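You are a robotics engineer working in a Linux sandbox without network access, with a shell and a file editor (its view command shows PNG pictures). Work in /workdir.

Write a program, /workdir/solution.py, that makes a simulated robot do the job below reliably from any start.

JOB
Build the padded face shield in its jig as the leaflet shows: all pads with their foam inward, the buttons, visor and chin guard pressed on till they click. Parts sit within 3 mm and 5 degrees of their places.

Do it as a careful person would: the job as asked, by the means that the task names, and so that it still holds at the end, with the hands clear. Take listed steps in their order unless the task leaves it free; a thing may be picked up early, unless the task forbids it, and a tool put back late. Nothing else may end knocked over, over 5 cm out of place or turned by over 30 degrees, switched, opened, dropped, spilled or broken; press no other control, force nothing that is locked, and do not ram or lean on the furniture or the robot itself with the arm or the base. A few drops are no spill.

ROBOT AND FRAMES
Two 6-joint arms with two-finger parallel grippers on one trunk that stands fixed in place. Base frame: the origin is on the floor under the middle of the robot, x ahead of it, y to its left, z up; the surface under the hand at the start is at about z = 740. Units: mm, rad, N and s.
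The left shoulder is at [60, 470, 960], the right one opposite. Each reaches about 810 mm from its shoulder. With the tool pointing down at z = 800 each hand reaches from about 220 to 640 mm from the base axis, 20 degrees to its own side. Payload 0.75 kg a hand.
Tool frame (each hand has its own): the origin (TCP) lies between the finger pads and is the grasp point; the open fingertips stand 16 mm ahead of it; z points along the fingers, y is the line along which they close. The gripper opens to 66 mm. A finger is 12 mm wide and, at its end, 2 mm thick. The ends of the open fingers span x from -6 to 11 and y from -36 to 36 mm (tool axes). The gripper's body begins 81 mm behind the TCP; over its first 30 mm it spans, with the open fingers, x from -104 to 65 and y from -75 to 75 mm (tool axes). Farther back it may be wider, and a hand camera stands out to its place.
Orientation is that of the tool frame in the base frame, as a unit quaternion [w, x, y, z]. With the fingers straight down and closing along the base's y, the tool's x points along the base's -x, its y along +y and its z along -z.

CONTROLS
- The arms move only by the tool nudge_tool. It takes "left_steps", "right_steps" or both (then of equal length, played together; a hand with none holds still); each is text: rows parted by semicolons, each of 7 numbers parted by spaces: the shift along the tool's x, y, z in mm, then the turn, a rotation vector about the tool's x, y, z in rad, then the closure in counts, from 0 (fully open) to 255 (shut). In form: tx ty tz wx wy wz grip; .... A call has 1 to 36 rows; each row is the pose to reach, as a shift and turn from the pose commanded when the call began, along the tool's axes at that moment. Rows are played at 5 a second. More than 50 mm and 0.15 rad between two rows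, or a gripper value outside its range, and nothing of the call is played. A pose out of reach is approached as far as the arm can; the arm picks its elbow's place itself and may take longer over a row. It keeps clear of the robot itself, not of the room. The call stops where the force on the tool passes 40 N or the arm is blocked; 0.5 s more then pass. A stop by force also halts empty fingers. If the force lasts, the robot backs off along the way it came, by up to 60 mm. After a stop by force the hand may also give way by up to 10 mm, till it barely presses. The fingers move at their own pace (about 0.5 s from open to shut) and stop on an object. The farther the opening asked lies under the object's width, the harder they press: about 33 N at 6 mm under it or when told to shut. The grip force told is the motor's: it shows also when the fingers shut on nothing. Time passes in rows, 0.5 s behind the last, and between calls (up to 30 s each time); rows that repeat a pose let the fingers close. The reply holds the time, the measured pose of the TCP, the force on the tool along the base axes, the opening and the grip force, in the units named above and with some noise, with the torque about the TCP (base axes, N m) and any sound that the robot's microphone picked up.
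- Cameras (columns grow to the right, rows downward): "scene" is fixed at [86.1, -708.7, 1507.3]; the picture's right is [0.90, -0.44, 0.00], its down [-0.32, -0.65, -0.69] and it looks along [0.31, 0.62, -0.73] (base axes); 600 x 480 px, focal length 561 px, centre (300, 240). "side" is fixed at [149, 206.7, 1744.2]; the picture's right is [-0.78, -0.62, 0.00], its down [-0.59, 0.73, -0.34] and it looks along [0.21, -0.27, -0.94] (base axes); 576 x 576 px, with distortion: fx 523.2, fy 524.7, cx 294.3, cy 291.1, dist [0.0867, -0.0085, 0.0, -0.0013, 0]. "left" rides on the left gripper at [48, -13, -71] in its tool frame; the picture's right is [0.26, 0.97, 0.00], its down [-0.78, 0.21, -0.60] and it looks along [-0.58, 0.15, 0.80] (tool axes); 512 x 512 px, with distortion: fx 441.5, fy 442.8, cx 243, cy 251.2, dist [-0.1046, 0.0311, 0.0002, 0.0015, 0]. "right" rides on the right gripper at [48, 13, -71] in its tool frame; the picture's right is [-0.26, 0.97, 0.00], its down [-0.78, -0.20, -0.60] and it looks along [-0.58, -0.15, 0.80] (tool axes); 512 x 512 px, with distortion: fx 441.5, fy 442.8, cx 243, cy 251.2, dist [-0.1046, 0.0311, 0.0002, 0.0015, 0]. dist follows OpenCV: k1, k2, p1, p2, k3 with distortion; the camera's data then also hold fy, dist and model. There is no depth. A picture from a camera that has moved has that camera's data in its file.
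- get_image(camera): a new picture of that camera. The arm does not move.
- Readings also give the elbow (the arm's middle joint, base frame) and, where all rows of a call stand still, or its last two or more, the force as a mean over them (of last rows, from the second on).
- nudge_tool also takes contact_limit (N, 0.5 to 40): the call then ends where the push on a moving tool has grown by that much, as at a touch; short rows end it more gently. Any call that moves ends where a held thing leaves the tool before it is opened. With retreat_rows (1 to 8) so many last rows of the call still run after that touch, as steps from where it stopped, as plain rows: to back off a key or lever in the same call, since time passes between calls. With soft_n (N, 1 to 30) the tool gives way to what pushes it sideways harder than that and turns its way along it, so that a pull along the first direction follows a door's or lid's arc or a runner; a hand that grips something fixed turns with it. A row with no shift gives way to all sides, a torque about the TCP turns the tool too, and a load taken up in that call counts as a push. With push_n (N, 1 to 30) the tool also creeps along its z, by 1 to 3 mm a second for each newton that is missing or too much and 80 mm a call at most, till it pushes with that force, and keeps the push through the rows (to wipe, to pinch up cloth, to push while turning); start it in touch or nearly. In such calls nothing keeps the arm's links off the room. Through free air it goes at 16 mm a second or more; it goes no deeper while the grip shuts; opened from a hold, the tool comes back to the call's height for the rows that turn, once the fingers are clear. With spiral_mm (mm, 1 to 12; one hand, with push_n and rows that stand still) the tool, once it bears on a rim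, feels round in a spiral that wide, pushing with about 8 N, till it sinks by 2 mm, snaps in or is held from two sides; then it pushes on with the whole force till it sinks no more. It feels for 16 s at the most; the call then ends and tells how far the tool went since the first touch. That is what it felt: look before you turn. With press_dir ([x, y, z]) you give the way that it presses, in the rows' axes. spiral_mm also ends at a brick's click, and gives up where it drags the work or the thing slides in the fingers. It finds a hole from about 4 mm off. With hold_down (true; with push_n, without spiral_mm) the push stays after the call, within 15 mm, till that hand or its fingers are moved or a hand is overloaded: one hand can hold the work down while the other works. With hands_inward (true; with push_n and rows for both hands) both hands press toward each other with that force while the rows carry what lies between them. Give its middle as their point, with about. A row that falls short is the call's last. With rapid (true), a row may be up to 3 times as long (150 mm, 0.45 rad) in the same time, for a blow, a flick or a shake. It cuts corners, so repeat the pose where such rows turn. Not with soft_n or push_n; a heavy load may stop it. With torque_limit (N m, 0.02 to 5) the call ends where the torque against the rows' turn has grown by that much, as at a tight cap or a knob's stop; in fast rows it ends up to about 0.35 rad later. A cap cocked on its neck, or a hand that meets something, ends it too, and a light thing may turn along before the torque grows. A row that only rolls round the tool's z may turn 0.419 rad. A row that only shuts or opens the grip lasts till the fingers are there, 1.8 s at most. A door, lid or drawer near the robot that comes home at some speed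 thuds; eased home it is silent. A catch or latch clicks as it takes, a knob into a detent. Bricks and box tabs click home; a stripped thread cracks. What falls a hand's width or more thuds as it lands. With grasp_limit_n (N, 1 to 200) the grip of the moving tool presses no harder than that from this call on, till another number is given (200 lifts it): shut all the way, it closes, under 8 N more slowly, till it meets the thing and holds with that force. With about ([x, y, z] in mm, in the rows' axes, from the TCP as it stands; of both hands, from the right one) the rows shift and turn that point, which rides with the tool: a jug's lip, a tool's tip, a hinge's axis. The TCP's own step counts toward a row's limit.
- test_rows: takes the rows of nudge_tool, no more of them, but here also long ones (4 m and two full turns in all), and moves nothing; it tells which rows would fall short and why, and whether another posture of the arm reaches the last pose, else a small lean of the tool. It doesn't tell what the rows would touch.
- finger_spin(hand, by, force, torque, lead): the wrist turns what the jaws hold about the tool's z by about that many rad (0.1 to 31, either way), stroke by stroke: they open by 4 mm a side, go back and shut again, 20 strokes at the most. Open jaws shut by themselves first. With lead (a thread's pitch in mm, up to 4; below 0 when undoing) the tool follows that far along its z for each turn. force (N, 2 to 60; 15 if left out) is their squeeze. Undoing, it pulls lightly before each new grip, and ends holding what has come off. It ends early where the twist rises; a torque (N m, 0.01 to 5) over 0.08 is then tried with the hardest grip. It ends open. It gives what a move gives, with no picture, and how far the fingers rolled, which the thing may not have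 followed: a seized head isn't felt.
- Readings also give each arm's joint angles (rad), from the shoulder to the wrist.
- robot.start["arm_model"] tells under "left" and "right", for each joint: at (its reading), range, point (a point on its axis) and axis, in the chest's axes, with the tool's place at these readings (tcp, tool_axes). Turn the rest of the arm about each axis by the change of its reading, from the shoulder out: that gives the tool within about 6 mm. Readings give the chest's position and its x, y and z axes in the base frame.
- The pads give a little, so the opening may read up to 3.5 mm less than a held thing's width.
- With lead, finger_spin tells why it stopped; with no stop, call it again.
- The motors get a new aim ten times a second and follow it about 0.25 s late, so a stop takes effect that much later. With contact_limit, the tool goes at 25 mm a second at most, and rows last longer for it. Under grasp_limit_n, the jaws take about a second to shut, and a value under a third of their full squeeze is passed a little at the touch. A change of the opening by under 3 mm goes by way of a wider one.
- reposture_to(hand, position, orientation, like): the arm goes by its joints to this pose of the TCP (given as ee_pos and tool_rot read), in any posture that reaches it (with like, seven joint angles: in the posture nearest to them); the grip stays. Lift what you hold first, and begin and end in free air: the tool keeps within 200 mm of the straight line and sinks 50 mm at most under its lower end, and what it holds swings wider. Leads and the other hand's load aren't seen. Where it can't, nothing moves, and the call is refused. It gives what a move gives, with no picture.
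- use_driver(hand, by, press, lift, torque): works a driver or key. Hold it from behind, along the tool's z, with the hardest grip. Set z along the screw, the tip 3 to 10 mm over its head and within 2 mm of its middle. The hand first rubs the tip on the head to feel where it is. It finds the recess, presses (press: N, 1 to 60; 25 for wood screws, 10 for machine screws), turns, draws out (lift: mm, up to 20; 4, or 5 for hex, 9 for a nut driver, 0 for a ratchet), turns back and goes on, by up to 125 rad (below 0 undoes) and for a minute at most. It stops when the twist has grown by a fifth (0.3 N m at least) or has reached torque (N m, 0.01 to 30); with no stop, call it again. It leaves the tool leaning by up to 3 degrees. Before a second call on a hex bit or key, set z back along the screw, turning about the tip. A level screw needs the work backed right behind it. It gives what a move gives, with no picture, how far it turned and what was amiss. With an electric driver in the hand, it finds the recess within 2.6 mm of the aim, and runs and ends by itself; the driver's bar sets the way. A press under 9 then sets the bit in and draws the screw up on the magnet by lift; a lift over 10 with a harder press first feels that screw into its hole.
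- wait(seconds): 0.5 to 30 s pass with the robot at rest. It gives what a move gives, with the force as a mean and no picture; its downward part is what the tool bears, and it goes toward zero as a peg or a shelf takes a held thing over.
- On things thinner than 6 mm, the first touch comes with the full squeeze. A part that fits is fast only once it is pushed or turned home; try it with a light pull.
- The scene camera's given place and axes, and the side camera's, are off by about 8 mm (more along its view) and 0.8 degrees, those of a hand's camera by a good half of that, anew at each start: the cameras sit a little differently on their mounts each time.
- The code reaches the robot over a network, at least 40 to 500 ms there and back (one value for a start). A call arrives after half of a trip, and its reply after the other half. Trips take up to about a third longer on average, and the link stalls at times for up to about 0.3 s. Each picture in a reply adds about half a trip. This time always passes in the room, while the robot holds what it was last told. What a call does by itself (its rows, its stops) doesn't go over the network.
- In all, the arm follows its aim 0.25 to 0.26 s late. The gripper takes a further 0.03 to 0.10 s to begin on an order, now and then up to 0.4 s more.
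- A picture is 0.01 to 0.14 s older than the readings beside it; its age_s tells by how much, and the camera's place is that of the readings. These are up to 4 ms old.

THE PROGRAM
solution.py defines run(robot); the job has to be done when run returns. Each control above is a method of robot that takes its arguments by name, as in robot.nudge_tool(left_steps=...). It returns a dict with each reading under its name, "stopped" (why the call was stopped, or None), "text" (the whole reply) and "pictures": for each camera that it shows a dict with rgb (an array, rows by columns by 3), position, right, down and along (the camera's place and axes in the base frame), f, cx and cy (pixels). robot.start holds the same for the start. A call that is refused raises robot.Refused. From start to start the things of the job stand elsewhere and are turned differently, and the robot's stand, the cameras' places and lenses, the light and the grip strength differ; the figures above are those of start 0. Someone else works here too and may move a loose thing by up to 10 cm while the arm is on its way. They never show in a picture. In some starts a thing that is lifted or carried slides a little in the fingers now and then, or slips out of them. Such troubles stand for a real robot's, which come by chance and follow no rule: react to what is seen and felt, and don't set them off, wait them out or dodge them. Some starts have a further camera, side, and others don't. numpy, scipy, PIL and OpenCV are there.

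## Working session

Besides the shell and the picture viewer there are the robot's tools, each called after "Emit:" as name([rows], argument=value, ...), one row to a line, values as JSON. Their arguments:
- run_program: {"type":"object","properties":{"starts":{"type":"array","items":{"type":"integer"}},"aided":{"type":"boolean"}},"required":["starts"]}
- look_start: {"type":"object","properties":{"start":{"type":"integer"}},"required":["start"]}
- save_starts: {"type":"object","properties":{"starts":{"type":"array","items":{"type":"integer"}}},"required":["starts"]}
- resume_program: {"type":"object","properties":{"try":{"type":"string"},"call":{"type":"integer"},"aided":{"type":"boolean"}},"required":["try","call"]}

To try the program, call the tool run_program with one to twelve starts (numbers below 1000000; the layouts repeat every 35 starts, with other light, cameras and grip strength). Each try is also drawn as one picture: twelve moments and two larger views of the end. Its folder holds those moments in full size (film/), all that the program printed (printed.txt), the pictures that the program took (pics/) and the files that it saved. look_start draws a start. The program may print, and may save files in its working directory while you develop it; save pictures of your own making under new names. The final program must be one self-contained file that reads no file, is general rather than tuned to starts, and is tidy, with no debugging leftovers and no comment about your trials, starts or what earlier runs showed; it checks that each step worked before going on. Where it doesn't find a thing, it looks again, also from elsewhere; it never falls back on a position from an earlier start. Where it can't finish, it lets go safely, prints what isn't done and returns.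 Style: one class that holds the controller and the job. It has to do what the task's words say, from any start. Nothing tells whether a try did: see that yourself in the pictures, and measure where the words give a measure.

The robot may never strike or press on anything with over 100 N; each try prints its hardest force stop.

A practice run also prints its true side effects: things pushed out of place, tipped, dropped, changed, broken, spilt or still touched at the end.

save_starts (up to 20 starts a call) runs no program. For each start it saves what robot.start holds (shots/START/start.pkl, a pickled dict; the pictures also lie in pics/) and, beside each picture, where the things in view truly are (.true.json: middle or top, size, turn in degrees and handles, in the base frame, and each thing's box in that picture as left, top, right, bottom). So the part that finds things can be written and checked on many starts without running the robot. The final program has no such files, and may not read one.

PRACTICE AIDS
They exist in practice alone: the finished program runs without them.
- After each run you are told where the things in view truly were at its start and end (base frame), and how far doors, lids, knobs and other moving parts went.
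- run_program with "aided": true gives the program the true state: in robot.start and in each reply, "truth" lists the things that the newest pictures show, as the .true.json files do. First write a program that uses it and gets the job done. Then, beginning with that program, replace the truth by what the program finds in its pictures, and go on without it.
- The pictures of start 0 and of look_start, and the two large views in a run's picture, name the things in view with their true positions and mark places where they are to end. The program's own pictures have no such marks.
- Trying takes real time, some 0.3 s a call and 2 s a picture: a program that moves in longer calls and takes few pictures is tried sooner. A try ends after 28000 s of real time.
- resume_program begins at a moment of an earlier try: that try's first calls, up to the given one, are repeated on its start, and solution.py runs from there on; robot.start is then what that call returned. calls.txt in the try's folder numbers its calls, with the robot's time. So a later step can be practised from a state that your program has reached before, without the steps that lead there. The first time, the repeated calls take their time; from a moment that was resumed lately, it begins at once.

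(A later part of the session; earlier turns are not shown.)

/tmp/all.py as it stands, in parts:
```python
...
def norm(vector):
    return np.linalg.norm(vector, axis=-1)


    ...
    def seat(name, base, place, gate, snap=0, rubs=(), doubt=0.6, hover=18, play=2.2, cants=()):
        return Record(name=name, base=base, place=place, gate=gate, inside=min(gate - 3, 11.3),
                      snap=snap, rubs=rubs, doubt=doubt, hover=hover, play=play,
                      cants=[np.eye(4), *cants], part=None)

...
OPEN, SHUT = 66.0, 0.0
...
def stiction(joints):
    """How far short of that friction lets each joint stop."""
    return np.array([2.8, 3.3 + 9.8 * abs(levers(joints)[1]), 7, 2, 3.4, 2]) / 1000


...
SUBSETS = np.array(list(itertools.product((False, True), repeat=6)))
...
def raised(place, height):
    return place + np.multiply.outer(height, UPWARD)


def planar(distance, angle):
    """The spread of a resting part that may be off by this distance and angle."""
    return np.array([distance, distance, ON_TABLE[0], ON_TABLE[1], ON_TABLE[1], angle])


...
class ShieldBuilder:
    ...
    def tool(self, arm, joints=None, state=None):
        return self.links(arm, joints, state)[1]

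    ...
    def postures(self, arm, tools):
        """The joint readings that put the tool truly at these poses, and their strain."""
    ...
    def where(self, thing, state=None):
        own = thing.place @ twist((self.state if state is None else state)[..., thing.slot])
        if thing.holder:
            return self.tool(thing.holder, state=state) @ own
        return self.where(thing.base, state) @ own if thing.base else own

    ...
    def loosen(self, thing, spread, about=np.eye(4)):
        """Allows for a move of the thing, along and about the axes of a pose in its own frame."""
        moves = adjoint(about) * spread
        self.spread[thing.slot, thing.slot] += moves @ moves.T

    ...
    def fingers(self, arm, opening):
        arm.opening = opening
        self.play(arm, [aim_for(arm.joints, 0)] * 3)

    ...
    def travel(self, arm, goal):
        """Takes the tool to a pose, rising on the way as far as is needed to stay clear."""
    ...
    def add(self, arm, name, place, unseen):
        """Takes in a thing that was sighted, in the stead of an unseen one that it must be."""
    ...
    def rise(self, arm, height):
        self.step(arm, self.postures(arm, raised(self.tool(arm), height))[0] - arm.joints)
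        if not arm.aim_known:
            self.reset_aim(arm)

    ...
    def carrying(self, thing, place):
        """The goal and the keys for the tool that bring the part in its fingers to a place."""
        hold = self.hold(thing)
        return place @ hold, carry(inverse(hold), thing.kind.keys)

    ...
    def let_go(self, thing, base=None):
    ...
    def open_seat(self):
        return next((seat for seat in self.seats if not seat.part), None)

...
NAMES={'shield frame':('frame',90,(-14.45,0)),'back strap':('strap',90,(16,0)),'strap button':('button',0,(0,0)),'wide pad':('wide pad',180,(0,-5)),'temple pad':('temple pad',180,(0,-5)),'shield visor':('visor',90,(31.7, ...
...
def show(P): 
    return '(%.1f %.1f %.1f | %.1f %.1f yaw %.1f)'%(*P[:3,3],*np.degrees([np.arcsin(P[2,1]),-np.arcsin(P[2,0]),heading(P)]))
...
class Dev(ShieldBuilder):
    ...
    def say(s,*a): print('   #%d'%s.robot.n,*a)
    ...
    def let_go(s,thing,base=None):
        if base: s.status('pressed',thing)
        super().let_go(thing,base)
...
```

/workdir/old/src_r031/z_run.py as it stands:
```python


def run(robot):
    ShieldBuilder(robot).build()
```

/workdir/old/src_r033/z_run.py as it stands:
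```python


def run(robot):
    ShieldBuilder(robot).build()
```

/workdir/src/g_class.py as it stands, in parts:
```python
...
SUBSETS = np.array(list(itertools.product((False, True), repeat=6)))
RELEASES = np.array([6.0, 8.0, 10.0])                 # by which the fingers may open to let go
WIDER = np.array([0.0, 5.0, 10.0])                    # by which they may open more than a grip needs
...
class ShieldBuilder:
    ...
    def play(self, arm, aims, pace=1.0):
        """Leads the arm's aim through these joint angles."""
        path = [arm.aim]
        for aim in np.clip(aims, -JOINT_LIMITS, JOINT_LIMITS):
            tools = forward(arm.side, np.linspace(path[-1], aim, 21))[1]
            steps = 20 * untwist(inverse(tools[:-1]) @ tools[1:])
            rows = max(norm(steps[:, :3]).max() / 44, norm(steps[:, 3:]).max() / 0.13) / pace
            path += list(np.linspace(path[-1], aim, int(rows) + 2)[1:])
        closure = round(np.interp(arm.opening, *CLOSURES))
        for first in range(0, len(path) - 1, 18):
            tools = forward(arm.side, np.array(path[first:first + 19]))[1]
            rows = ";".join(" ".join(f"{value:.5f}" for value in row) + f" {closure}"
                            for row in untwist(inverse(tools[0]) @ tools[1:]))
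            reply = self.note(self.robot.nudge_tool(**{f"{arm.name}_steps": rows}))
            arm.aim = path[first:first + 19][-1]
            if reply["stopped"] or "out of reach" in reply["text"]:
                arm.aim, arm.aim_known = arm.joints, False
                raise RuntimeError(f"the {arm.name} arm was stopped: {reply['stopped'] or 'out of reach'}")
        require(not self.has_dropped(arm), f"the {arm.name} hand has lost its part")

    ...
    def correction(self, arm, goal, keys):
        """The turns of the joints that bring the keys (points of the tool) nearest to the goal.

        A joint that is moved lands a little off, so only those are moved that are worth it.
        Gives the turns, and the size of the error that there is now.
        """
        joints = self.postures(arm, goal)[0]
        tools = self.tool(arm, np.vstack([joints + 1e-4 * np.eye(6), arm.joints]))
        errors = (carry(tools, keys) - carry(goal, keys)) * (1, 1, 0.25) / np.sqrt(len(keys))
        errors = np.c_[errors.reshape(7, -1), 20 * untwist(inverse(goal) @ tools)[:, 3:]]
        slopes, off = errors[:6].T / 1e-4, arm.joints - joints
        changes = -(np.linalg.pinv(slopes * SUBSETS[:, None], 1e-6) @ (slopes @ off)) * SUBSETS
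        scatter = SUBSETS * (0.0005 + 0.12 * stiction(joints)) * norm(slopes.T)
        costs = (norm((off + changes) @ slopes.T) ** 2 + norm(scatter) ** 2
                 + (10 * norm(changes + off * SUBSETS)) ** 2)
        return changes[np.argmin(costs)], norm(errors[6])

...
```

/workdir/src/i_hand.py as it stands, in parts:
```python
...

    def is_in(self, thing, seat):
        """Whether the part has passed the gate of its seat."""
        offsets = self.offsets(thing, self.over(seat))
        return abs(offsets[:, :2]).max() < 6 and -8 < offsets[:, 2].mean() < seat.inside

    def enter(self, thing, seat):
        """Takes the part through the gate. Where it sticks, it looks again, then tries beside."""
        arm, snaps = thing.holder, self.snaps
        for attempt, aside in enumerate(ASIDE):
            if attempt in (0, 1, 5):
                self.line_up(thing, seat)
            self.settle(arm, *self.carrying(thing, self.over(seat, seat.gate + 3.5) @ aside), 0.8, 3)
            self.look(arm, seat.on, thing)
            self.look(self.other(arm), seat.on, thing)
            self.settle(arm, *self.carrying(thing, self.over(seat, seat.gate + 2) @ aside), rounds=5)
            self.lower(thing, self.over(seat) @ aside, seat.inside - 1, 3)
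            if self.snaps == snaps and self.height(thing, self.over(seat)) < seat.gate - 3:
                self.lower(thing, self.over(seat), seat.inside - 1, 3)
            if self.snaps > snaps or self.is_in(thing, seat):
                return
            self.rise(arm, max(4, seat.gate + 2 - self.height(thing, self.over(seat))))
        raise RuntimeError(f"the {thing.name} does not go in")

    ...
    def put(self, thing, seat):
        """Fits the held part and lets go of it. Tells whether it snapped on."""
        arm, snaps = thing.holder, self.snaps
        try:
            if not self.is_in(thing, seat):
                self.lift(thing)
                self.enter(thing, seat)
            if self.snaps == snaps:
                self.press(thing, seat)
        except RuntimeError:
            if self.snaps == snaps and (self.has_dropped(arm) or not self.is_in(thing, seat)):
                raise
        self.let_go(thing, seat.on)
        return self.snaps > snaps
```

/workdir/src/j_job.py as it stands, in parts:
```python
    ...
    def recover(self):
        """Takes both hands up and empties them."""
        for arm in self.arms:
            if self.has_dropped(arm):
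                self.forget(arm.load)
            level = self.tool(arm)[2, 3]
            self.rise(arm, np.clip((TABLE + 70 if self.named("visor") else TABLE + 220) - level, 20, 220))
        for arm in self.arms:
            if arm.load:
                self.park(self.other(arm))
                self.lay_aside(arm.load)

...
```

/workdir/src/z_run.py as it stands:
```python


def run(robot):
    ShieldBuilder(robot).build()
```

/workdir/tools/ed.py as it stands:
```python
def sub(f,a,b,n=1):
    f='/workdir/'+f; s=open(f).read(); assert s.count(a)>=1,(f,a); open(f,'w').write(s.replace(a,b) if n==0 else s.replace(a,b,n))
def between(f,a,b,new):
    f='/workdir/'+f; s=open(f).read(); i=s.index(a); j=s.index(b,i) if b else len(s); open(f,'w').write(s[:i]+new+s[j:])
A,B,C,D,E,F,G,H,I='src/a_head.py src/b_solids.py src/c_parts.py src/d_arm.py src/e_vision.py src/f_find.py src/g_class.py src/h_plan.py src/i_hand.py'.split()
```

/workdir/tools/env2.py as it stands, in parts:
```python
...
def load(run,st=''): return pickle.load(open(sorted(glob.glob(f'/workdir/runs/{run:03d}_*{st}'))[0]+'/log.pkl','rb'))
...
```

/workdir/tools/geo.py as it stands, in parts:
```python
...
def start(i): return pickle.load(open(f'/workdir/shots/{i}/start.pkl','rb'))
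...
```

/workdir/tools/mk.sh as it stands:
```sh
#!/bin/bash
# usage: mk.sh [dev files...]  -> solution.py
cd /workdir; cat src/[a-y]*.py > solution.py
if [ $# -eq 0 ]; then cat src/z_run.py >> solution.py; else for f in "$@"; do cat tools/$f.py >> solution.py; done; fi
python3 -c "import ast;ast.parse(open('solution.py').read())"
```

```bash
cd /workdir && cat > /tmp/e1.py <<'E'
exec(open('/workdir/tools/ed.py').read())
S='src/h_survey.py'; J='src/j_job.py'
sub(G,"scatter = SUBSETS * (0.0005 + 0.12 * stiction(joints)) * norm(slopes.T)","scatter = SUBSETS * (0.0005 + SCATTER * stiction(joints)) * norm(slopes.T)")
sub(G,"RELEASES = np","SCATTER = np.array([0.12, 0.12, 0.3, 0.12, 0.12, 0.12])   # of a joint's landing, in its friction\nRELEASES = np")
sub(G,"""            arm.aim = path[first:first + 19][-1]
""","""            arm.aim = path[first:first + 19][-1]
            if "left the tool" in reply["text"]:
                arm.least_gap = np.inf
""")
sub(I,"""    def is_in(self, thing, seat):""","""    def jostle(self, base):
        \"\"\"Allows for the play of a fitted part that has been pushed on, and of those under it.\"\"\"
        while base.base:
            self.loosen(base, planar(0.6, 0.006))
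            base = base.base

    def is_in(self, thing, seat):""")
sub(I,"""                return
            self.rise(arm, max(4,""","""                return
            self.jostle(seat.on)
            self.rise(arm, max(4,""")
sub(I,"""        self.let_go(thing, seat.on)
        return self.snaps > snaps""","""        self.let_go(thing, seat.on)
        self.jostle(seat.on)
        return self.snaps > snaps""")
sub(J,'''        """Takes both hands up and empties them."""
        for arm in self.arms:
''','''        """Takes both hands up and empties them. They take turns at going first."""
        for arm in self.arms[::(-1) ** self.setbacks]:
''')
E
python3 /tmp/e1.py && cat src/e_vision.py
```

```text
# ---------------------------------------------------------------- fitting models to pictures

def tones(rgb):
    """Two colour ratios and the brightness, as logarithms: light and shade change them little."""
    red, green, blue = np.moveaxis(np.log(rgb + 12), -1, 0)
    return np.stack([red - green, blue - green, 0.3 * green], -1)


def tone_steps():
    """The step in tone where one paint shows against another; none where such edges mislead."""
    steps = TONES[:, None] - TONES
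    steps[:, FINGER] = steps[WHITE, [BLACK, WOOD]] = steps[BLACK, WHITE] = steps[GLASS] = 0
    steps[GLASS, [WOOD, BOARD]] = (-0.11, 0.08, -0.08)
    return steps


TONES = tones(np.array(list(COLOURS.values()), float))
TONE_STEPS = tone_steps()
BLOOM = 0.3                       # pixels by which a whole outline may look too wide or too narrow


def read_view(picture, wood=TONES[WOOD]):
    """Wood: the tone in which this camera has last seen the table."""
    rgb = picture["rgb"].astype("f4")
    return Record(rgb=rgb, wood=wood, tones=tones(cv2.GaussianBlur(rgb, (0, 0), 1.2)),
                  size=np.array(rgb.shape[1::-1]), centre=np.array([picture["cx"], picture["cy"]]),
                  focal=np.array([picture["f"], picture.get("fy", picture["f"])]),
                  lens=np.array(picture.get("dist", [0] * 5), float))


def pixels(view, xy):
    """Where rays (x, y, 1) of the camera fall in its picture."""
    x, y = xy[..., 0], xy[..., 1]
    k1, k2, p1, p2, k3 = view.lens
    square = np.minimum(x * x + y * y, 1.5)
    gain = 1 + square * (k1 + square * (k2 + square * k3))
    return view.centre + view.focal * np.stack(
        [x * gain + 2 * p1 * x * y + p2 * (square + 2 * x * x),
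         y * gain + 2 * p2 * x * y + p1 * (square + 2 * y * y)], -1)


def project(view, points, border=4):
    """The rays to points of the camera's frame, and which of them lie in the picture."""
    xy = points[..., :2] / np.maximum(points[..., 2:], 1)
    spots = pixels(view, xy)
    return xy, (points[..., 2] > 15) & ((spots > border) & (spots < view.size - 1 - border)).all(-1)


def rays(xy):
    return np.concatenate([xy, np.ones(xy.shape[:-1] + (1,))], -1)


def sample(image, spots):
    return cv2.remap(image, spots.astype("f4"), None, cv2.INTER_LINEAR,
                     borderMode=cv2.BORDER_REPLICATE)


def outline(view, body, place, others):
    """Points where the body should show against another paint.

    With each come its outward normal in the picture, the step in tone that is expected there, and
    how many pixels it moves along the normal for each entry of a small twist of the body.
    """
    facing = np.einsum("nik,nk->ni", body.faces, body.points - inverse(place)[:3, 3])
    index = np.flatnonzero(facing[:, 0] * facing[:, 1] < 0)
    points = carry(place, body.points[index])
    xy, inside = project(view, points)
    index, points, xy = index[inside], points[inside], xy[inside]
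    planes = np.cross(points, body.ways[index] @ place[:3, :3].T)
    planes *= np.sign(dot(planes, body.faces[index].sum(1) @ place[:3, :3].T))[:, None]
    normals, far, own = unit(planes[:, :2]), points[:, 2], body.edge_paints[index]
    beside = np.vstack([xy + normals * step / view.focal[0] for step in (2, -1, 0.3)])
    depth, paint, owner = (a.reshape(3, -1) for a in cast([(body, place)] + others, rays(beside)))
    steps = TONE_STEPS[own, paint[0]]
    glass = own == GLASS
    grazing = (abs(depth[1] - far) * view.focal[0] / far > 3.5) & ~glass
    keep = (((depth[0] > far - 1.5) | (owner[0] == 0)) & (paint[1] == own) & (owner[1] == 0) & ~grazing
            & (paint[2] == paint[0]) & (depth[2] > far - 3) & (norm(steps) > 0.12))
    pull = np.c_[normals, -dot(normals, xy)] * (view.focal[0] / far[:, None]) @ place[:3, :3]
    slopes = np.c_[pull, np.cross(body.points[index], pull)]
    return Record(xy=xy[keep], normals=normals[keep], slopes=slopes[keep],
                  steps=steps[keep], faint=(glass & (paint[0] != WOOD))[keep])


def likeness(steps, expected):
    """How much of the expected step in tone there is in each step; little in a far greater one."""
    size = norm(expected)
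    return np.minimum(dot(steps, expected) / size ** 2, 3.2 - norm(steps) / size)


def slide(view, line, reach):
    """The shift in the picture, up to the reach, at which the outline fits best."""
    some = slice(None, None, max(1, len(line.xy) // 200))
    spots, normals = pixels(view, line.xy[some]), line.normals[some]
    span = 2.0 * np.arange(-(reach // 2), reach // 2 + 1)
    shifts = grid(span, span).reshape(-1, 2)
    inner, outer = (sample(view.tones, (spots + side * normals)[:, None] + shifts)
                    for side in (-2.5, 2.5))
    score = np.clip(likeness(inner - outer, line.steps[some, None]), -0.3, 0.8).mean(0)
    return shifts[np.argmax(score * (1 - 0.15 * (norm(shifts) / reach) ** 2))]


def find_edges(view, line, reach):
    """How many pixels outside each point of the outline the edge lies, and whether there is one."""
    span = np.arange(-reach - 3, reach + 3.01, 0.5)
    across = line.xy[:, None] + line.normals[:, None] * span[:, None] / view.focal[0]
    profiles = sample(view.rgb, pixels(view, across))
    level = tones(profiles)
    drops, span = likeness(level[:, 4:-8] - level[:, 8:-4], line.steps[:, None]), span[6:-6]
    best = np.argmax(np.minimum(drops, 1.2) * (1 - 0.4 * (span / (reach + 1)) ** 2), 1)
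    rows = np.arange(len(best))
    window = profiles[rows[:, None], best[:, None] + np.arange(13)]
    inner, outer = window[:, :3].mean(1), window[:, -3:].mean(1)
    shading = (9 * np.eye(3) + 0.09 * inner[:, :, None] * inner[:, None]
               + 0.003 * outer[:, :, None] * outer[:, None])
    weights = np.linalg.solve(shading, (outer - inner)[..., None])[..., 0]
    contrast = dot(weights, outer - inner) + 1e-9
    blend = dot(window[:, 2:-2] - inner[:, None], weights[:, None]) / contrast[:, None]
    offsets = span[best] + 0.5 * (0.5 - np.clip(blend, -0.1, 1.1)).sum(1)
    alike = np.minimum(drops[rows, best], likeness(tones(inner) - tones(outer), line.steps))
    return offsets, (alike > 0.2) & (contrast > 30)


def fit(view, body, expected, spread, others, found=np.zeros(6)):
    """Fits a body to the picture's edges, from its expected pose and that pose's covariance.

    Gives the twist found, what the edges tell about it, and the share of the outline that was seen;
    None where too little of the body is in view.
    """
    line = outline(view, body, expected @ twist(found), others)
    if len(line.xy) < 12:
        return None
    trust = np.linalg.inv(spread + np.diag(np.repeat((1e-4, 1e-8), 3)))
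    doubt = np.sqrt(np.percentile(dot(line.slopes @ spread, line.slopes), 90))
    reaches = [r for r in (16, 10, 6) if r < 4 * doubt] + [4, 3, 2]
    if doubt > 2.5:
        moved = line.normals @ slide(view, line, min(3.5 * doubt, 80))
        found = found + np.linalg.solve(9 * trust + line.slopes.T @ line.slopes, line.slopes.T @ moved)
    for reach in reaches:
        if found.any():
            line = outline(view, body, expected @ twist(found), others)
        if len(line.xy) < 12:
            return None
        offsets, seen = find_edges(view, line, reach)
        misfit = offsets
        for width in (reach / 2, reach / 3, max(reach / 5, 0.6)):
            weights = seen / (1 + (misfit / width) ** 2) / max(0.7, reach / 4) ** 2
            common = weights / (weights.sum() + BLOOM ** -2)
            weighted = weights[:, None] * (line.slopes - common @ line.slopes)
            told = weighted.T @ line.slopes
            change = np.linalg.solve(told + trust, weighted.T @ offsets - trust @ found)
            misfit = offsets - line.slopes @ change
            misfit -= common @ misfit
        found = untwist(twist(found) @ twist(change))
    close, surprise = seen & (abs(misfit) < 1.2), found @ trust @ found
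    share = close.sum() / max(12, (close | ~line.faint).sum())
    return Record(twist=found, told=told, pull=(told + trust) @ found, share=share,
                  count=close.sum(), surprise=surprise, line=line,
                  good=bool(share > 0.55 and close.sum() >= 12 and surprise < 40))


def best_fit(view, body, expected, spread, others, tries):
    """The best of several fits, each but the first begun at a pose drawn from the covariance."""
    starts = np.random.default_rng(0).multivariate_normal(np.zeros(6), spread, tries, method="eigh")
    starts[0] = 0
    fits = filter(None, (fit(view, body, expected, spread, others, start) for start in starts))
    return max(fits, key=lambda found: found.count * found.share ** 2, default=None)
```

```bash
cd /workdir && cat > tools/drop.py <<'E'
class Drop(Dev):
    """lets each part fall once, to try the recovery"""
    MODE='lift'; KINDS=None
    def __init__(s,robot):
        super().__init__(robot); s.dropped=set(); s.rng=np.random.default_rng(int(abs(robot.start['left_ee_pos'][0])*10))
    def due(s,thing):
        key=id(s.open_seat())
        if key in s.dropped or (s.KINDS and thing.name not in s.KINDS) or thing.name!=s.open_seat().name: return False
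        s.dropped.add(key); return True
    def drop(s,thing):
        arm=thing.holder; P=s.where(thing)
        s.fingers(arm,arm.gap+8); arm.least_gap=-9; s.fingers(arm,SHUT); arm.least_gap=np.inf
        T=s.robot.get_image(camera='scene').get('truth',[])
        T=[t for t in T if t['name'] in NAMES and NAMES[t['name']][0]==thing.name]
        t=min(T,key=lambda t:norm(np.array(t['centre'][:2])-P[:2,3]),default={})
        s.say('DROP',thing.name,'from',show(P),{k:v for k,v in t.items() if k not in('name','box')})
        raise RuntimeError('dropped on purpose')
    def lift(s,thing):
        if s.MODE=='lift' and s.due(thing):
            s.rise(thing.holder,s.rng.uniform(10,35)); s.drop(thing)
        super().lift(thing)
    def bring(s,thing,place):
        if s.MODE=='carry' and s.due(thing):
            arm=thing.holder; here=s.tool(arm); goal=s.carrying(thing,place)[0]; f=s.rng.uniform(0.1,1)
            q=arm.joints+f*(s.postures(arm,goal)[0]-arm.joints)
            for h in (0,30,60,100):
                if s.travel(arm,raised(s.tool(arm,q),h)): break
            s.drop(thing)
        super().bring(thing,place)
Dev0=Dev; Dev=Drop
E
tools/mk.sh dev drop x11; python3 -c "
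import json;print(json.load(open('shots/0/pics/000_scene.true.json')) if 0 else open(__import__('glob').glob('shots/0/**/*scene*.true.json',recursive=True)[0]).read()[:600])"
```

```text
{"time_s": 0.0, "things": [{"name": "shield frame", "centre": [347.0, 224.0, 753.0], "size": [191.0, 179.0, 27.0], "yaw": 171.0, "tilt": 0, "foot_top_z": [740.0, 767.0], "box": [238, 125, 270, 187]}, {"name": "back strap", "centre": [558.0, 225.0, 747.0], "size": [159.0, 47.0, 15.0], "yaw": 48.0, "tilt": 0, "foot_top_z": [740.0, 755.0], "box": [308, 113, 325, 150]}, {"name": "wide pad", "centre": [600.0, -379.0, 749.0], "size": [36.0, 18.0, 18.0], "yaw": -42.0, "tilt": 0, "foot_top_z": [740.0, 757.0], "box": [484, 315, 508, 332]}, {"name": "wide pad", "centre": [440.0, -192.0, 749.0], "size": 
```

Emit:
run_program(starts=[1,2,5,8], aided=true)

```text
start 1: the program ran to its end; ended at 3281 s after 1701 calls; force stops 0; side effects: none; picture: runs/036_start1/film.png
truly, at the start (base frame, mm): shield frame middle [312.0, 395.0, 753.0], turned -82.0 degrees; back strap middle [511.0, 280.0, 747.0], turned -50.0 degrees; wide pad middle [235.0, 141.0, 749.0], turned -177.0 degrees; wide pad middle [598.0, 92.0, 749.0], turned -28.0 degrees; wide pad middle [280.0, -108.0, 749.0], turned 77.0 degrees; wide pad middle [344.0, -356.0, 749.0], turned -2.0 degrees; temple pad middle [280.0, -403.0, 749.0], turned 56.0 degrees; temple pad middle [325.0, -249.0, 749.0], turned 159.0 degrees; strap button middle [297.0, -59.0, 746.0], turned 177.0 degrees; strap button middle [318.0, 248.0, 746.0], turned -82.0 degrees; shield visor middle [458.0, -155.0, 820.0], turned -166.0 degrees; chin guard middle [482.0, -336.0, 747.0], turned 50.0 degrees
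truly, at the end (base frame, mm): shield frame middle [442.0, 69.0, 767.0], turned -106.0 degrees; back strap middle [346.0, 95.0, 767.0], turned -106.0 degrees; wide pad middle [496.0, 53.0, 764.0], turned -106.0 degrees; wide pad middle [330.0, 100.0, 766.0], turned 74.0 degrees; wide pad middle [490.0, 104.0, 767.0], turned -61.0 degrees; wide pad middle [464.0, 13.0, 762.0], turned -151.0 degrees; temple pad middle [449.0, 137.0, 767.0], turned -16.0 degrees; temple pad middle [413.0, 8.0, 760.0], turned 164.0 degrees; strap button middle [342.0, 21.0, 775.0], turned -148.0 degrees; strap button middle [381.0, 160.0, 783.0], turned -101.0 degrees; shield visor middle [491.0, -248.0, 781.0], turned -154.0 degrees; chin guard middle [483.0, -338.0, 747.0], turned 50.0 degrees; clip packet middle [360.0, -480.0, 751.0], turned -95.0 degrees; ear saver bundle middle [270.0, -530.0, 750.0], turned -86.0 degrees; elastic roll middle [360.0, -580.0, 750.0], turned -90.0 degrees; pad packet middle [460.0, -540.0, 751.0], turned -95.0 degrees
calls 1701 pics 438 cpu 527 setbacks 26 stuck 4 Not done: fit the visor, fit the chin guard.

start 2: the program ran to its end; ended at 1695 s after 1124 calls; force stops 0; side effects: none; picture: runs/036_start2/film.png
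truly, at the start (base frame, mm): shield frame middle [361.0, 318.0, 753.0], turned -173.0 degrees; back strap middle [602.0, 263.0, 747.0], turned -157.0 degrees; wide pad middle [393.0, -267.0, 749.0], turned 103.0 degrees; wide pad middle [546.0, -312.0, 749.0], turned -154.0 degrees; wide pad middle [434.0, -364.0, 749.0], turned 175.0 degrees; wide pad middle [320.0, -200.0, 749.0], turned 105.0 degrees; temple pad middle [416.0, -134.0, 749.0], turned -134.0 degrees; temple pad middle [352.0, -360.0, 749.0], turned 53.0 degrees; strap button middle [250.0, -16.0, 746.0], turned 155.0 degrees; strap button middle [466.0, -140.0, 746.0], turned 55.0 degrees; shield visor middle [668.0, -247.0, 820.0], turned -83.0 degrees; chin guard middle [630.0, -50.0, 747.0], turned -117.0 degrees; clip packet middle [410.0, -530.0, 751.0], turned -95.0 degrees; ear saver bundle middle [320.0, -580.0, 750.0], turned -86.0 degrees; pad packet middle [510.0, -590.0, 751.0], turned -95.0 degrees
truly, at the end (base frame, mm): shield frame middle [475.0, 29.0, 761.0], turned -91.0 degrees; back strap middle [377.0, 30.0, 763.0], turned -91.0 degrees; wide pad middle [513.0, -134.0, 749.0], turned -59.0 degrees; wide pad middle [512.0, 76.0, 759.0], turned -46.0 degrees; wide pad middle [512.0, -19.0, 759.0], turned -136.0 degrees; wide pad middle [532.0, 28.0, 759.0], turned -91.0 degrees; temple pad middle [416.0, -134.0, 749.0], turned -134.0 degrees; temple pad middle [352.0, -360.0, 749.0], turned 53.0 degrees; strap button middle [394.0, 102.0, 775.0], turned 116.0 degrees; strap button middle [392.0, -42.0, 775.0], turned 136.0 degrees; shield visor middle [668.0, -247.0, 820.0], turned -83.0 degrees; chin guard middle [630.0, -50.0, 747.0], turned -117.0 degrees; ear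 saver bundle middle [320.0, -580.0, 750.0], turned -86.0 degrees; clip packet middle [410.0, -530.0, 751.0], turned -95.0 degrees; elastic roll middle [410.0, -630.0, 750.0], turned -90.0 degrees; pad packet middle [510.0, -590.0, 751.0], turned -95.0 degrees
calls 1124 pics 243 cpu 291 setbacks 21 stuck 24 Not done: fit the wide pad, fit the temple pad, fit the temple pad, fit the visor, fit the chin guard.

start 5: the program ran to its end; ended at 2001 s after 1172 calls; force stops 0; side effects: none; picture: runs/036_start5/film.png
truly, at the start (base frame, mm): shield frame middle [476.0, 227.0, 753.0], turned 89.0 degrees; back strap middle [685.0, 202.0, 747.0], turned -121.0 degrees; wide pad middle [326.0, -94.0, 749.0], turned 118.0 degrees; wide pad middle [450.0, -529.0, 749.0], turned 132.0 degrees; wide pad middle [480.0, -309.0, 749.0], turned 132.0 degrees; wide pad middle [386.0, -477.0, 749.0], turned -39.0 degrees; temple pad middle [411.0, -278.0, 749.0], turned 119.0 degrees; temple pad middle [691.0, -173.0, 749.0], turned 124.0 degrees; strap button middle [530.0, -263.0, 746.0], turned 37.0 degrees; strap button middle [484.0, 97.0, 746.0], turned 60.0 degrees; shield visor middle [629.0, -328.0, 820.0], turned -96.0 degrees; chin guard middle [437.0, -398.0, 747.0], turned 15.0 degrees
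truly, at the end (base frame, mm): shield frame middle [525.0, -71.0, 761.0], turned -90.0 degrees; back strap middle [426.0, -71.0, 763.0], turned -90.0 degrees; wide pad middle [561.0, -23.0, 759.0], turned -45.0 degrees; wide pad middle [581.0, -71.0, 759.0], turned -90.0 degrees; wide pad middle [561.0, -118.0, 759.0], turned -135.0 degrees; wide pad middle [409.0, -71.0, 763.0], turned 90.0 degrees; temple pad middle [514.0, -4.0, 759.0], turned 0.0 degrees; temple pad middle [513.0, -138.0, 759.0], turned -180.0 degrees; strap button middle [442.0, -143.0, 775.0], turned 138.0 degrees; strap button middle [442.0, 1.0, 775.0], turned 85.0 degrees; shield visor middle [579.0, -71.0, 831.0], turned -90.0 degrees; chin guard middle [599.0, -71.0, 911.0], turned -91.0 degrees; ear saver bundle middle [370.0, -680.0, 750.0], turned -86.0 degrees; clip packet middle [460.0, -630.0, 751.0], turned -95.0 degrees; elastic roll middle [460.0, -730.0, 750.0], turned -90.0 degrees
calls 1172 pics 286 cpu 319 setbacks 15 stuck 0 The face shield is built.

start 8: the program ran to its end; ended at 2288 s after 1177 calls; force stops 0; side effects: none; picture: runs/036_start8/film.png
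truly, at the start (base frame, mm): shield frame middle [345.0, 297.0, 753.0], turned 72.0 degrees; back strap middle [715.0, 352.0, 747.0], turned -35.0 degrees; wide pad middle [454.0, -440.0, 749.0], turned -84.0 degrees; wide pad middle [515.0, -239.0, 749.0], turned 118.0 degrees; wide pad middle [378.0, -358.0, 749.0], turned 87.0 degrees; wide pad middle [329.0, -309.0, 749.0], turned 173.0 degrees; temple pad middle [313.0, -423.0, 749.0], turned 144.0 degrees; temple pad middle [582.0, -358.0, 749.0], turned 35.0 degrees; strap button middle [252.0, -136.0, 746.0], turned -155.0 degrees; strap button middle [504.0, 198.0, 746.0], turned -172.0 degrees; shield visor middle [626.0, -196.0, 820.0], turned 90.0 degrees; chin guard middle [346.0, -206.0, 747.0], turned -75.0 degrees; clip packet middle [410.0, -530.0, 751.0], turned -95.0 degrees
truly, at the end (base frame, mm): shield frame middle [476.0, 29.0, 761.0], turned -91.0 degrees; back strap middle [377.0, 31.0, 763.0], turned -91.0 degrees; wide pad middle [512.0, -19.0, 759.0], turned -136.0 degrees; wide pad middle [360.0, 31.0, 763.0], turned 89.0 degrees; wide pad middle [514.0, 76.0, 759.0], turned -46.0 degrees; wide pad middle [533.0, 27.0, 759.0], turned -91.0 degrees; temple pad middle [463.0, -38.0, 759.0], turned 179.0 degrees; temple pad middle [467.0, 96.0, 759.0], turned -1.0 degrees; strap button middle [392.0, -41.0, 775.0], turned -27.0 degrees; strap button middle [395.0, 103.0, 775.0], turned 152.0 degrees; shield visor middle [539.0, -215.0, 772.0], turned 101.0 degrees; chin guard middle [346.0, -206.0, 747.0], turned -75.0 degrees; ear saver bundle middle [320.0, -580.0, 750.0], turned -86.0 degrees; clip packet middle [410.0, -530.0, 751.0], turned -95.0 degrees; elastic roll middle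 [410.0, -630.0, 750.0], turned -90.0 degrees; pad packet middle [510.0, -590.0, 751.0], turned -95.0 degrees
calls 1177 pics 338 cpu 464 setbacks 20 stuck 2 Not done: fit the visor, fit the chin guard.
```

```bash
cd /workdir && for s in 1 2 5 8; do echo == $s; grep -E "DROP|Setback" runs/036_start$s/trace.txt | grep -v "on purpose" | sed -E "s/'size': \[[^]]*\], //; s/'foot_top_z'.*//" | cut -c1-170; done
```

```text
== 1
   #87 DROP frame from (296.3 391.4 756.2 | -0.2 0.2 yaw 7.3) {'centre': [314.0, 395.0, 753.0], 'yaw': -82.0, 'tilt': 0, 
   #145 DROP strap from (520.6 287.2 753.6 | -0.2 -0.1 yaw 40.1) {'centre': [512.0, 279.0, 747.0], 'yaw': -50.0, 'tilt': 0, 
Setback: the strap is not where it was.
Setback: things are not where they were.
   #253 DROP button from (316.4 242.9 760.2 | 0.5 0.8 yaw 122.7) {'centre': [320.0, 244.0, 746.0], 'yaw': -82.0, 'tilt': 0, 
   #330 DROP button from (294.5 -59.0 769.5 | 0.3 -0.1 yaw 35.3) {'centre': [306.0, -48.0, 749.0], 'yaw': 144.0, 'tilt': 90, 
Setback: the left arm was stopped: stopped in row 10 (right hand): the held thing left the tool; the commanded pose is now the measured one.
   #441 DROP wide pad from (233.9 129.3 770.7 | 0.6 -0.2 yaw 2.7) {'centre': [234.0, 127.0, 749.0], 'yaw': -174.0, 'tilt': 0, 
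   #512 DROP wide pad from (271.7 -109.7 775.6 | -0.6 -0.2 yaw -103.5) {'centre': [280.0, -109.0, 749.0], 'yaw': 77.0, 'tilt': 0, 
   #590 DROP wide pad from (339.3 -363.1 754.6 | 2.4 0.3 yaw 177.9) {'centre': [344.0, -366.0, 749.0], 'yaw': -2.0, 'tilt': 0, 
Setback: the wide pad is not home.
Setback: the wide pad is not home.
Setback: the wide pad is not home.
Setback: the wide pad cannot be lined up.
   #899 DROP wide pad from (598.2 94.8 766.0 | -0.0 -0.0 yaw 152.1) {'centre': [600.0, 90.0, 749.0], 'yaw': -28.0, 'tilt': 0, 
   #975 DROP temple pad from (316.8 -260.4 771.6 | -1.5 -0.4 yaw -20.9) {'centre': [324.0, -256.0, 749.0], 'yaw': 157.0, 'tilt': 0, 
   #1084 DROP temple pad from (316.2 -263.9 754.2 | -1.5 -0.1 yaw -22.4) {'centre': [321.0, -259.0, 749.0], 'yaw': 158.0, 'tilt': 0, 
Setback: the temple pad is not home.
   #1197 DROP visor from (456.9 -195.6 765.2 | -1.4 -1.9 yaw -76.3) {'centre': [490.0, -249.0, 781.0], 'yaw': -153.0, 'tilt': 83, 
Setback: no visor is found.
Setback: no visor is found.
Setback: no visor is found.
Setback: no visor is found.
Setback: no visor is found.
Setback: no visor is found.
Setback: no visor is found.
== 2
   #51 DROP frame from (364.1 334.7 764.1 | -0.5 0.6 yaw -83.0) {'centre': [361.0, 321.0, 753.0], 'yaw': -173.0, 'tilt': 0, 
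   #116 DROP strap from (612.3 253.0 753.4 | 0.5 0.7 yaw -66.6) {'centre': [603.0, 263.0, 747.0], 'yaw': -157.0, 'tilt': 0, 
   #180 DROP button from (256.7 -11.9 764.6 | 0.9 0.0 yaw -10.7) {'centre': [250.0, -17.0, 746.0], 'yaw': 154.0, 'tilt': 0, 
Setback: the button is not where it was.
Setback: things are not where they were.
   #279 DROP button from (473.4 -137.4 758.2 | 0.0 -0.0 yaw 104.1) {'centre': [467.0, -139.0, 746.0], 'yaw': 55.0, 'tilt': 0, 
   #333 DROP wide pad from (398.3 -264.9 773.2 | -0.5 -0.0 yaw -77.1) {'centre': [407.0, -262.0, 749.0], 'yaw': 103.0, 'tilt': 90, 
   #439 DROP wide pad from (556.8 -313.2 764.8 | -0.1 -1.0 yaw 27.6) {'centre': [546.0, -313.0, 749.0], 'yaw': -154.0, 'tilt': 0, 
   #541 DROP wide pad from (404.1 -258.8 764.7 | 0.6 0.2 yaw -77.5) {'centre': [403.0, -263.0, 749.0], 'yaw': 101.0, 'tilt': 90, 
Setback: the wide pad does not go in.
Setback: the wide pad does not go in.
Setback: the wide pad does not go in.
Setback: things are not where they were.
Setback: the wide pad cannot be reached.
Setback: the wide pad cannot be reached.
Setback: the wide pad cannot be reached.
Setback: the wide pad cannot be reached.
Setback: the wide pad cannot be reached.
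Setback: the wide pad cannot be reached.
Setback: the wide pad cannot be reached.
Setback: the wide pad cannot be reached.
== 5
   #119 DROP frame from (489.8 231.9 773.3 | -0.8 -0.3 yaw 179.8) {'centre': [478.0, 227.0, 753.0], 'yaw': 89.0, 'tilt': 0, 
   #214 DROP strap from (696.9 201.1 773.6 | 0.3 -0.9 yaw -30.2) {'centre': [687.0, 200.0, 747.0], 'yaw': -119.0, 'tilt': 0, 
   #291 DROP button from (483.8 101.5 770.0 | 0.6 0.3 yaw 105.4) {'centre': [484.0, 96.0, 746.0], 'yaw': 64.0, 'tilt': 0, 
   #346 DROP button from (534.6 -255.7 773.1 | 0.1 -0.0 yaw -3.6) {'centre': [530.0, -262.0, 746.0], 'yaw': 37.0, 'tilt': 0, 
   #406 DROP wide pad from (456.8 -527.2 768.0 | 0.4 -0.3 yaw -46.9) {'centre': [451.0, -529.0, 749.0], 'yaw': 132.0, 'tilt': 0, 
Setback: the wide pad is not home.
   #518 DROP wide pad from (324.4 -92.7 769.1 | -0.0 0.3 yaw -61.5) {'centre': [325.0, -94.0, 749.0], 'yaw': 118.0, 'tilt': 0, 
   #590 DROP wide pad from (482.4 -305.1 772.0 | 0.8 0.2 yaw -47.1) {'centre': [481.0, -308.0, 749.0], 'yaw': 132.0, 'tilt': 0, 
   #657 DROP wide pad from (397.8 -470.4 751.3 | 0.3 0.5 yaw 142.1) {'centre': [387.0, -479.0, 749.0], 'yaw': -39.0, 'tilt': 0, 
   #727 DROP temple pad from (413.2 -276.3 766.4 | 0.6 -0.3 yaw -60.1) {'centre': [412.0, -278.0, 749.0], 'yaw': 119.0, 'tilt': 0, 
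   #837 DROP temple pad from (691.5 -166.8 775.2 | -0.1 0.2 yaw -55.2) {'centre': [689.0, -173.0, 749.0], 'yaw': 124.0, 'tilt': 0, 
   #946 DROP visor from (655.8 -498.6 762.8 | 0.7 0.6 yaw -26.3) {'centre': [611.0, -484.0, 820.0], 'yaw': -110.0, 'tilt': 0, 
   #1014 DROP chin guard from (445.4 -383.1 774.8 | -0.5 0.2 yaw 106.0) {'centre': [439.0, -399.0, 747.0], 'yaw': 37.0, 'tilt': 0, 
Setback: things are not where they were.
Setback: no chin guard is found.
== 8
   #53 DROP frame from (369.6 289.1 768.0 | -0.2 0.1 yaw 161.8) {'centre': [346.0, 296.0, 753.0], 'yaw': 72.0, 'tilt': 0, 
   #120 DROP strap from (734.4 360.2 767.6 | -0.2 -0.4 yaw 54.8) {'centre': [718.0, 361.0, 747.0], 'yaw': -34.0, 'tilt': 0, 
   #189 DROP button from (512.8 196.2 754.1 | -0.4 -0.0 yaw 98.7) {'centre': [503.0, 198.0, 746.0], 'yaw': -173.0, 'tilt': 0, 
   #241 DROP button from (260.6 -135.3 756.2 | -0.5 0.0 yaw -2.2) {'centre': [253.0, -134.0, 746.0], 'yaw': -154.0, 'tilt': 0, 
   #298 DROP wide pad from (517.2 -244.0 772.5 | -0.3 -0.2 yaw -62.8) {'centre': [514.0, -240.0, 749.0], 'yaw': 118.0, 'tilt': 0, 
   #389 DROP wide pad from (382.4 -360.4 769.5 | 0.3 0.2 yaw -93.4) {'centre': [380.0, -358.0, 749.0], 'yaw': 87.0, 'tilt': 0, 
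Setback: the wide pad is not where it was.
Setback: things are not where they were.
   #479 DROP wide pad from (498.7 -360.0 762.2 | 0.8 0.0 yaw 87.9) {'centre': [487.0, -357.0, 749.0], 'yaw': -92.0, 'tilt': 0, 
   #544 DROP wide pad from (519.8 -242.1 760.5 | -0.3 0.1 yaw -62.6) {'centre': [517.0, -238.0, 749.0], 'yaw': 118.0, 'tilt': 0, 
   #620 DROP temple pad from (321.4 -429.5 771.2 | -0.4 -0.5 yaw -35.7) {'centre': [317.0, -424.0, 749.0], 'yaw': 145.0, 'tilt': 0, 
   #722 DROP temple pad from (323.7 -429.2 752.7 | -0.3 -0.3 yaw -35.3) {'centre': [320.0, -423.0, 749.0], 'yaw': 145.0, 'tilt': 0, 
   #787 DROP visor from (601.8 -199.3 772.5 | 0.1 -0.4 yaw -179.6) {'centre': [538.0, -214.0, 772.0], 'yaw': 101.0, 'tilt': 90, 
Setback: no visor is found.
Setback: no visor is found.
Setback: no visor is found.
Setback: no visor is found.
Setback: no visor is found.
Setback: no visor is found.
Setback: no visor is found.
```

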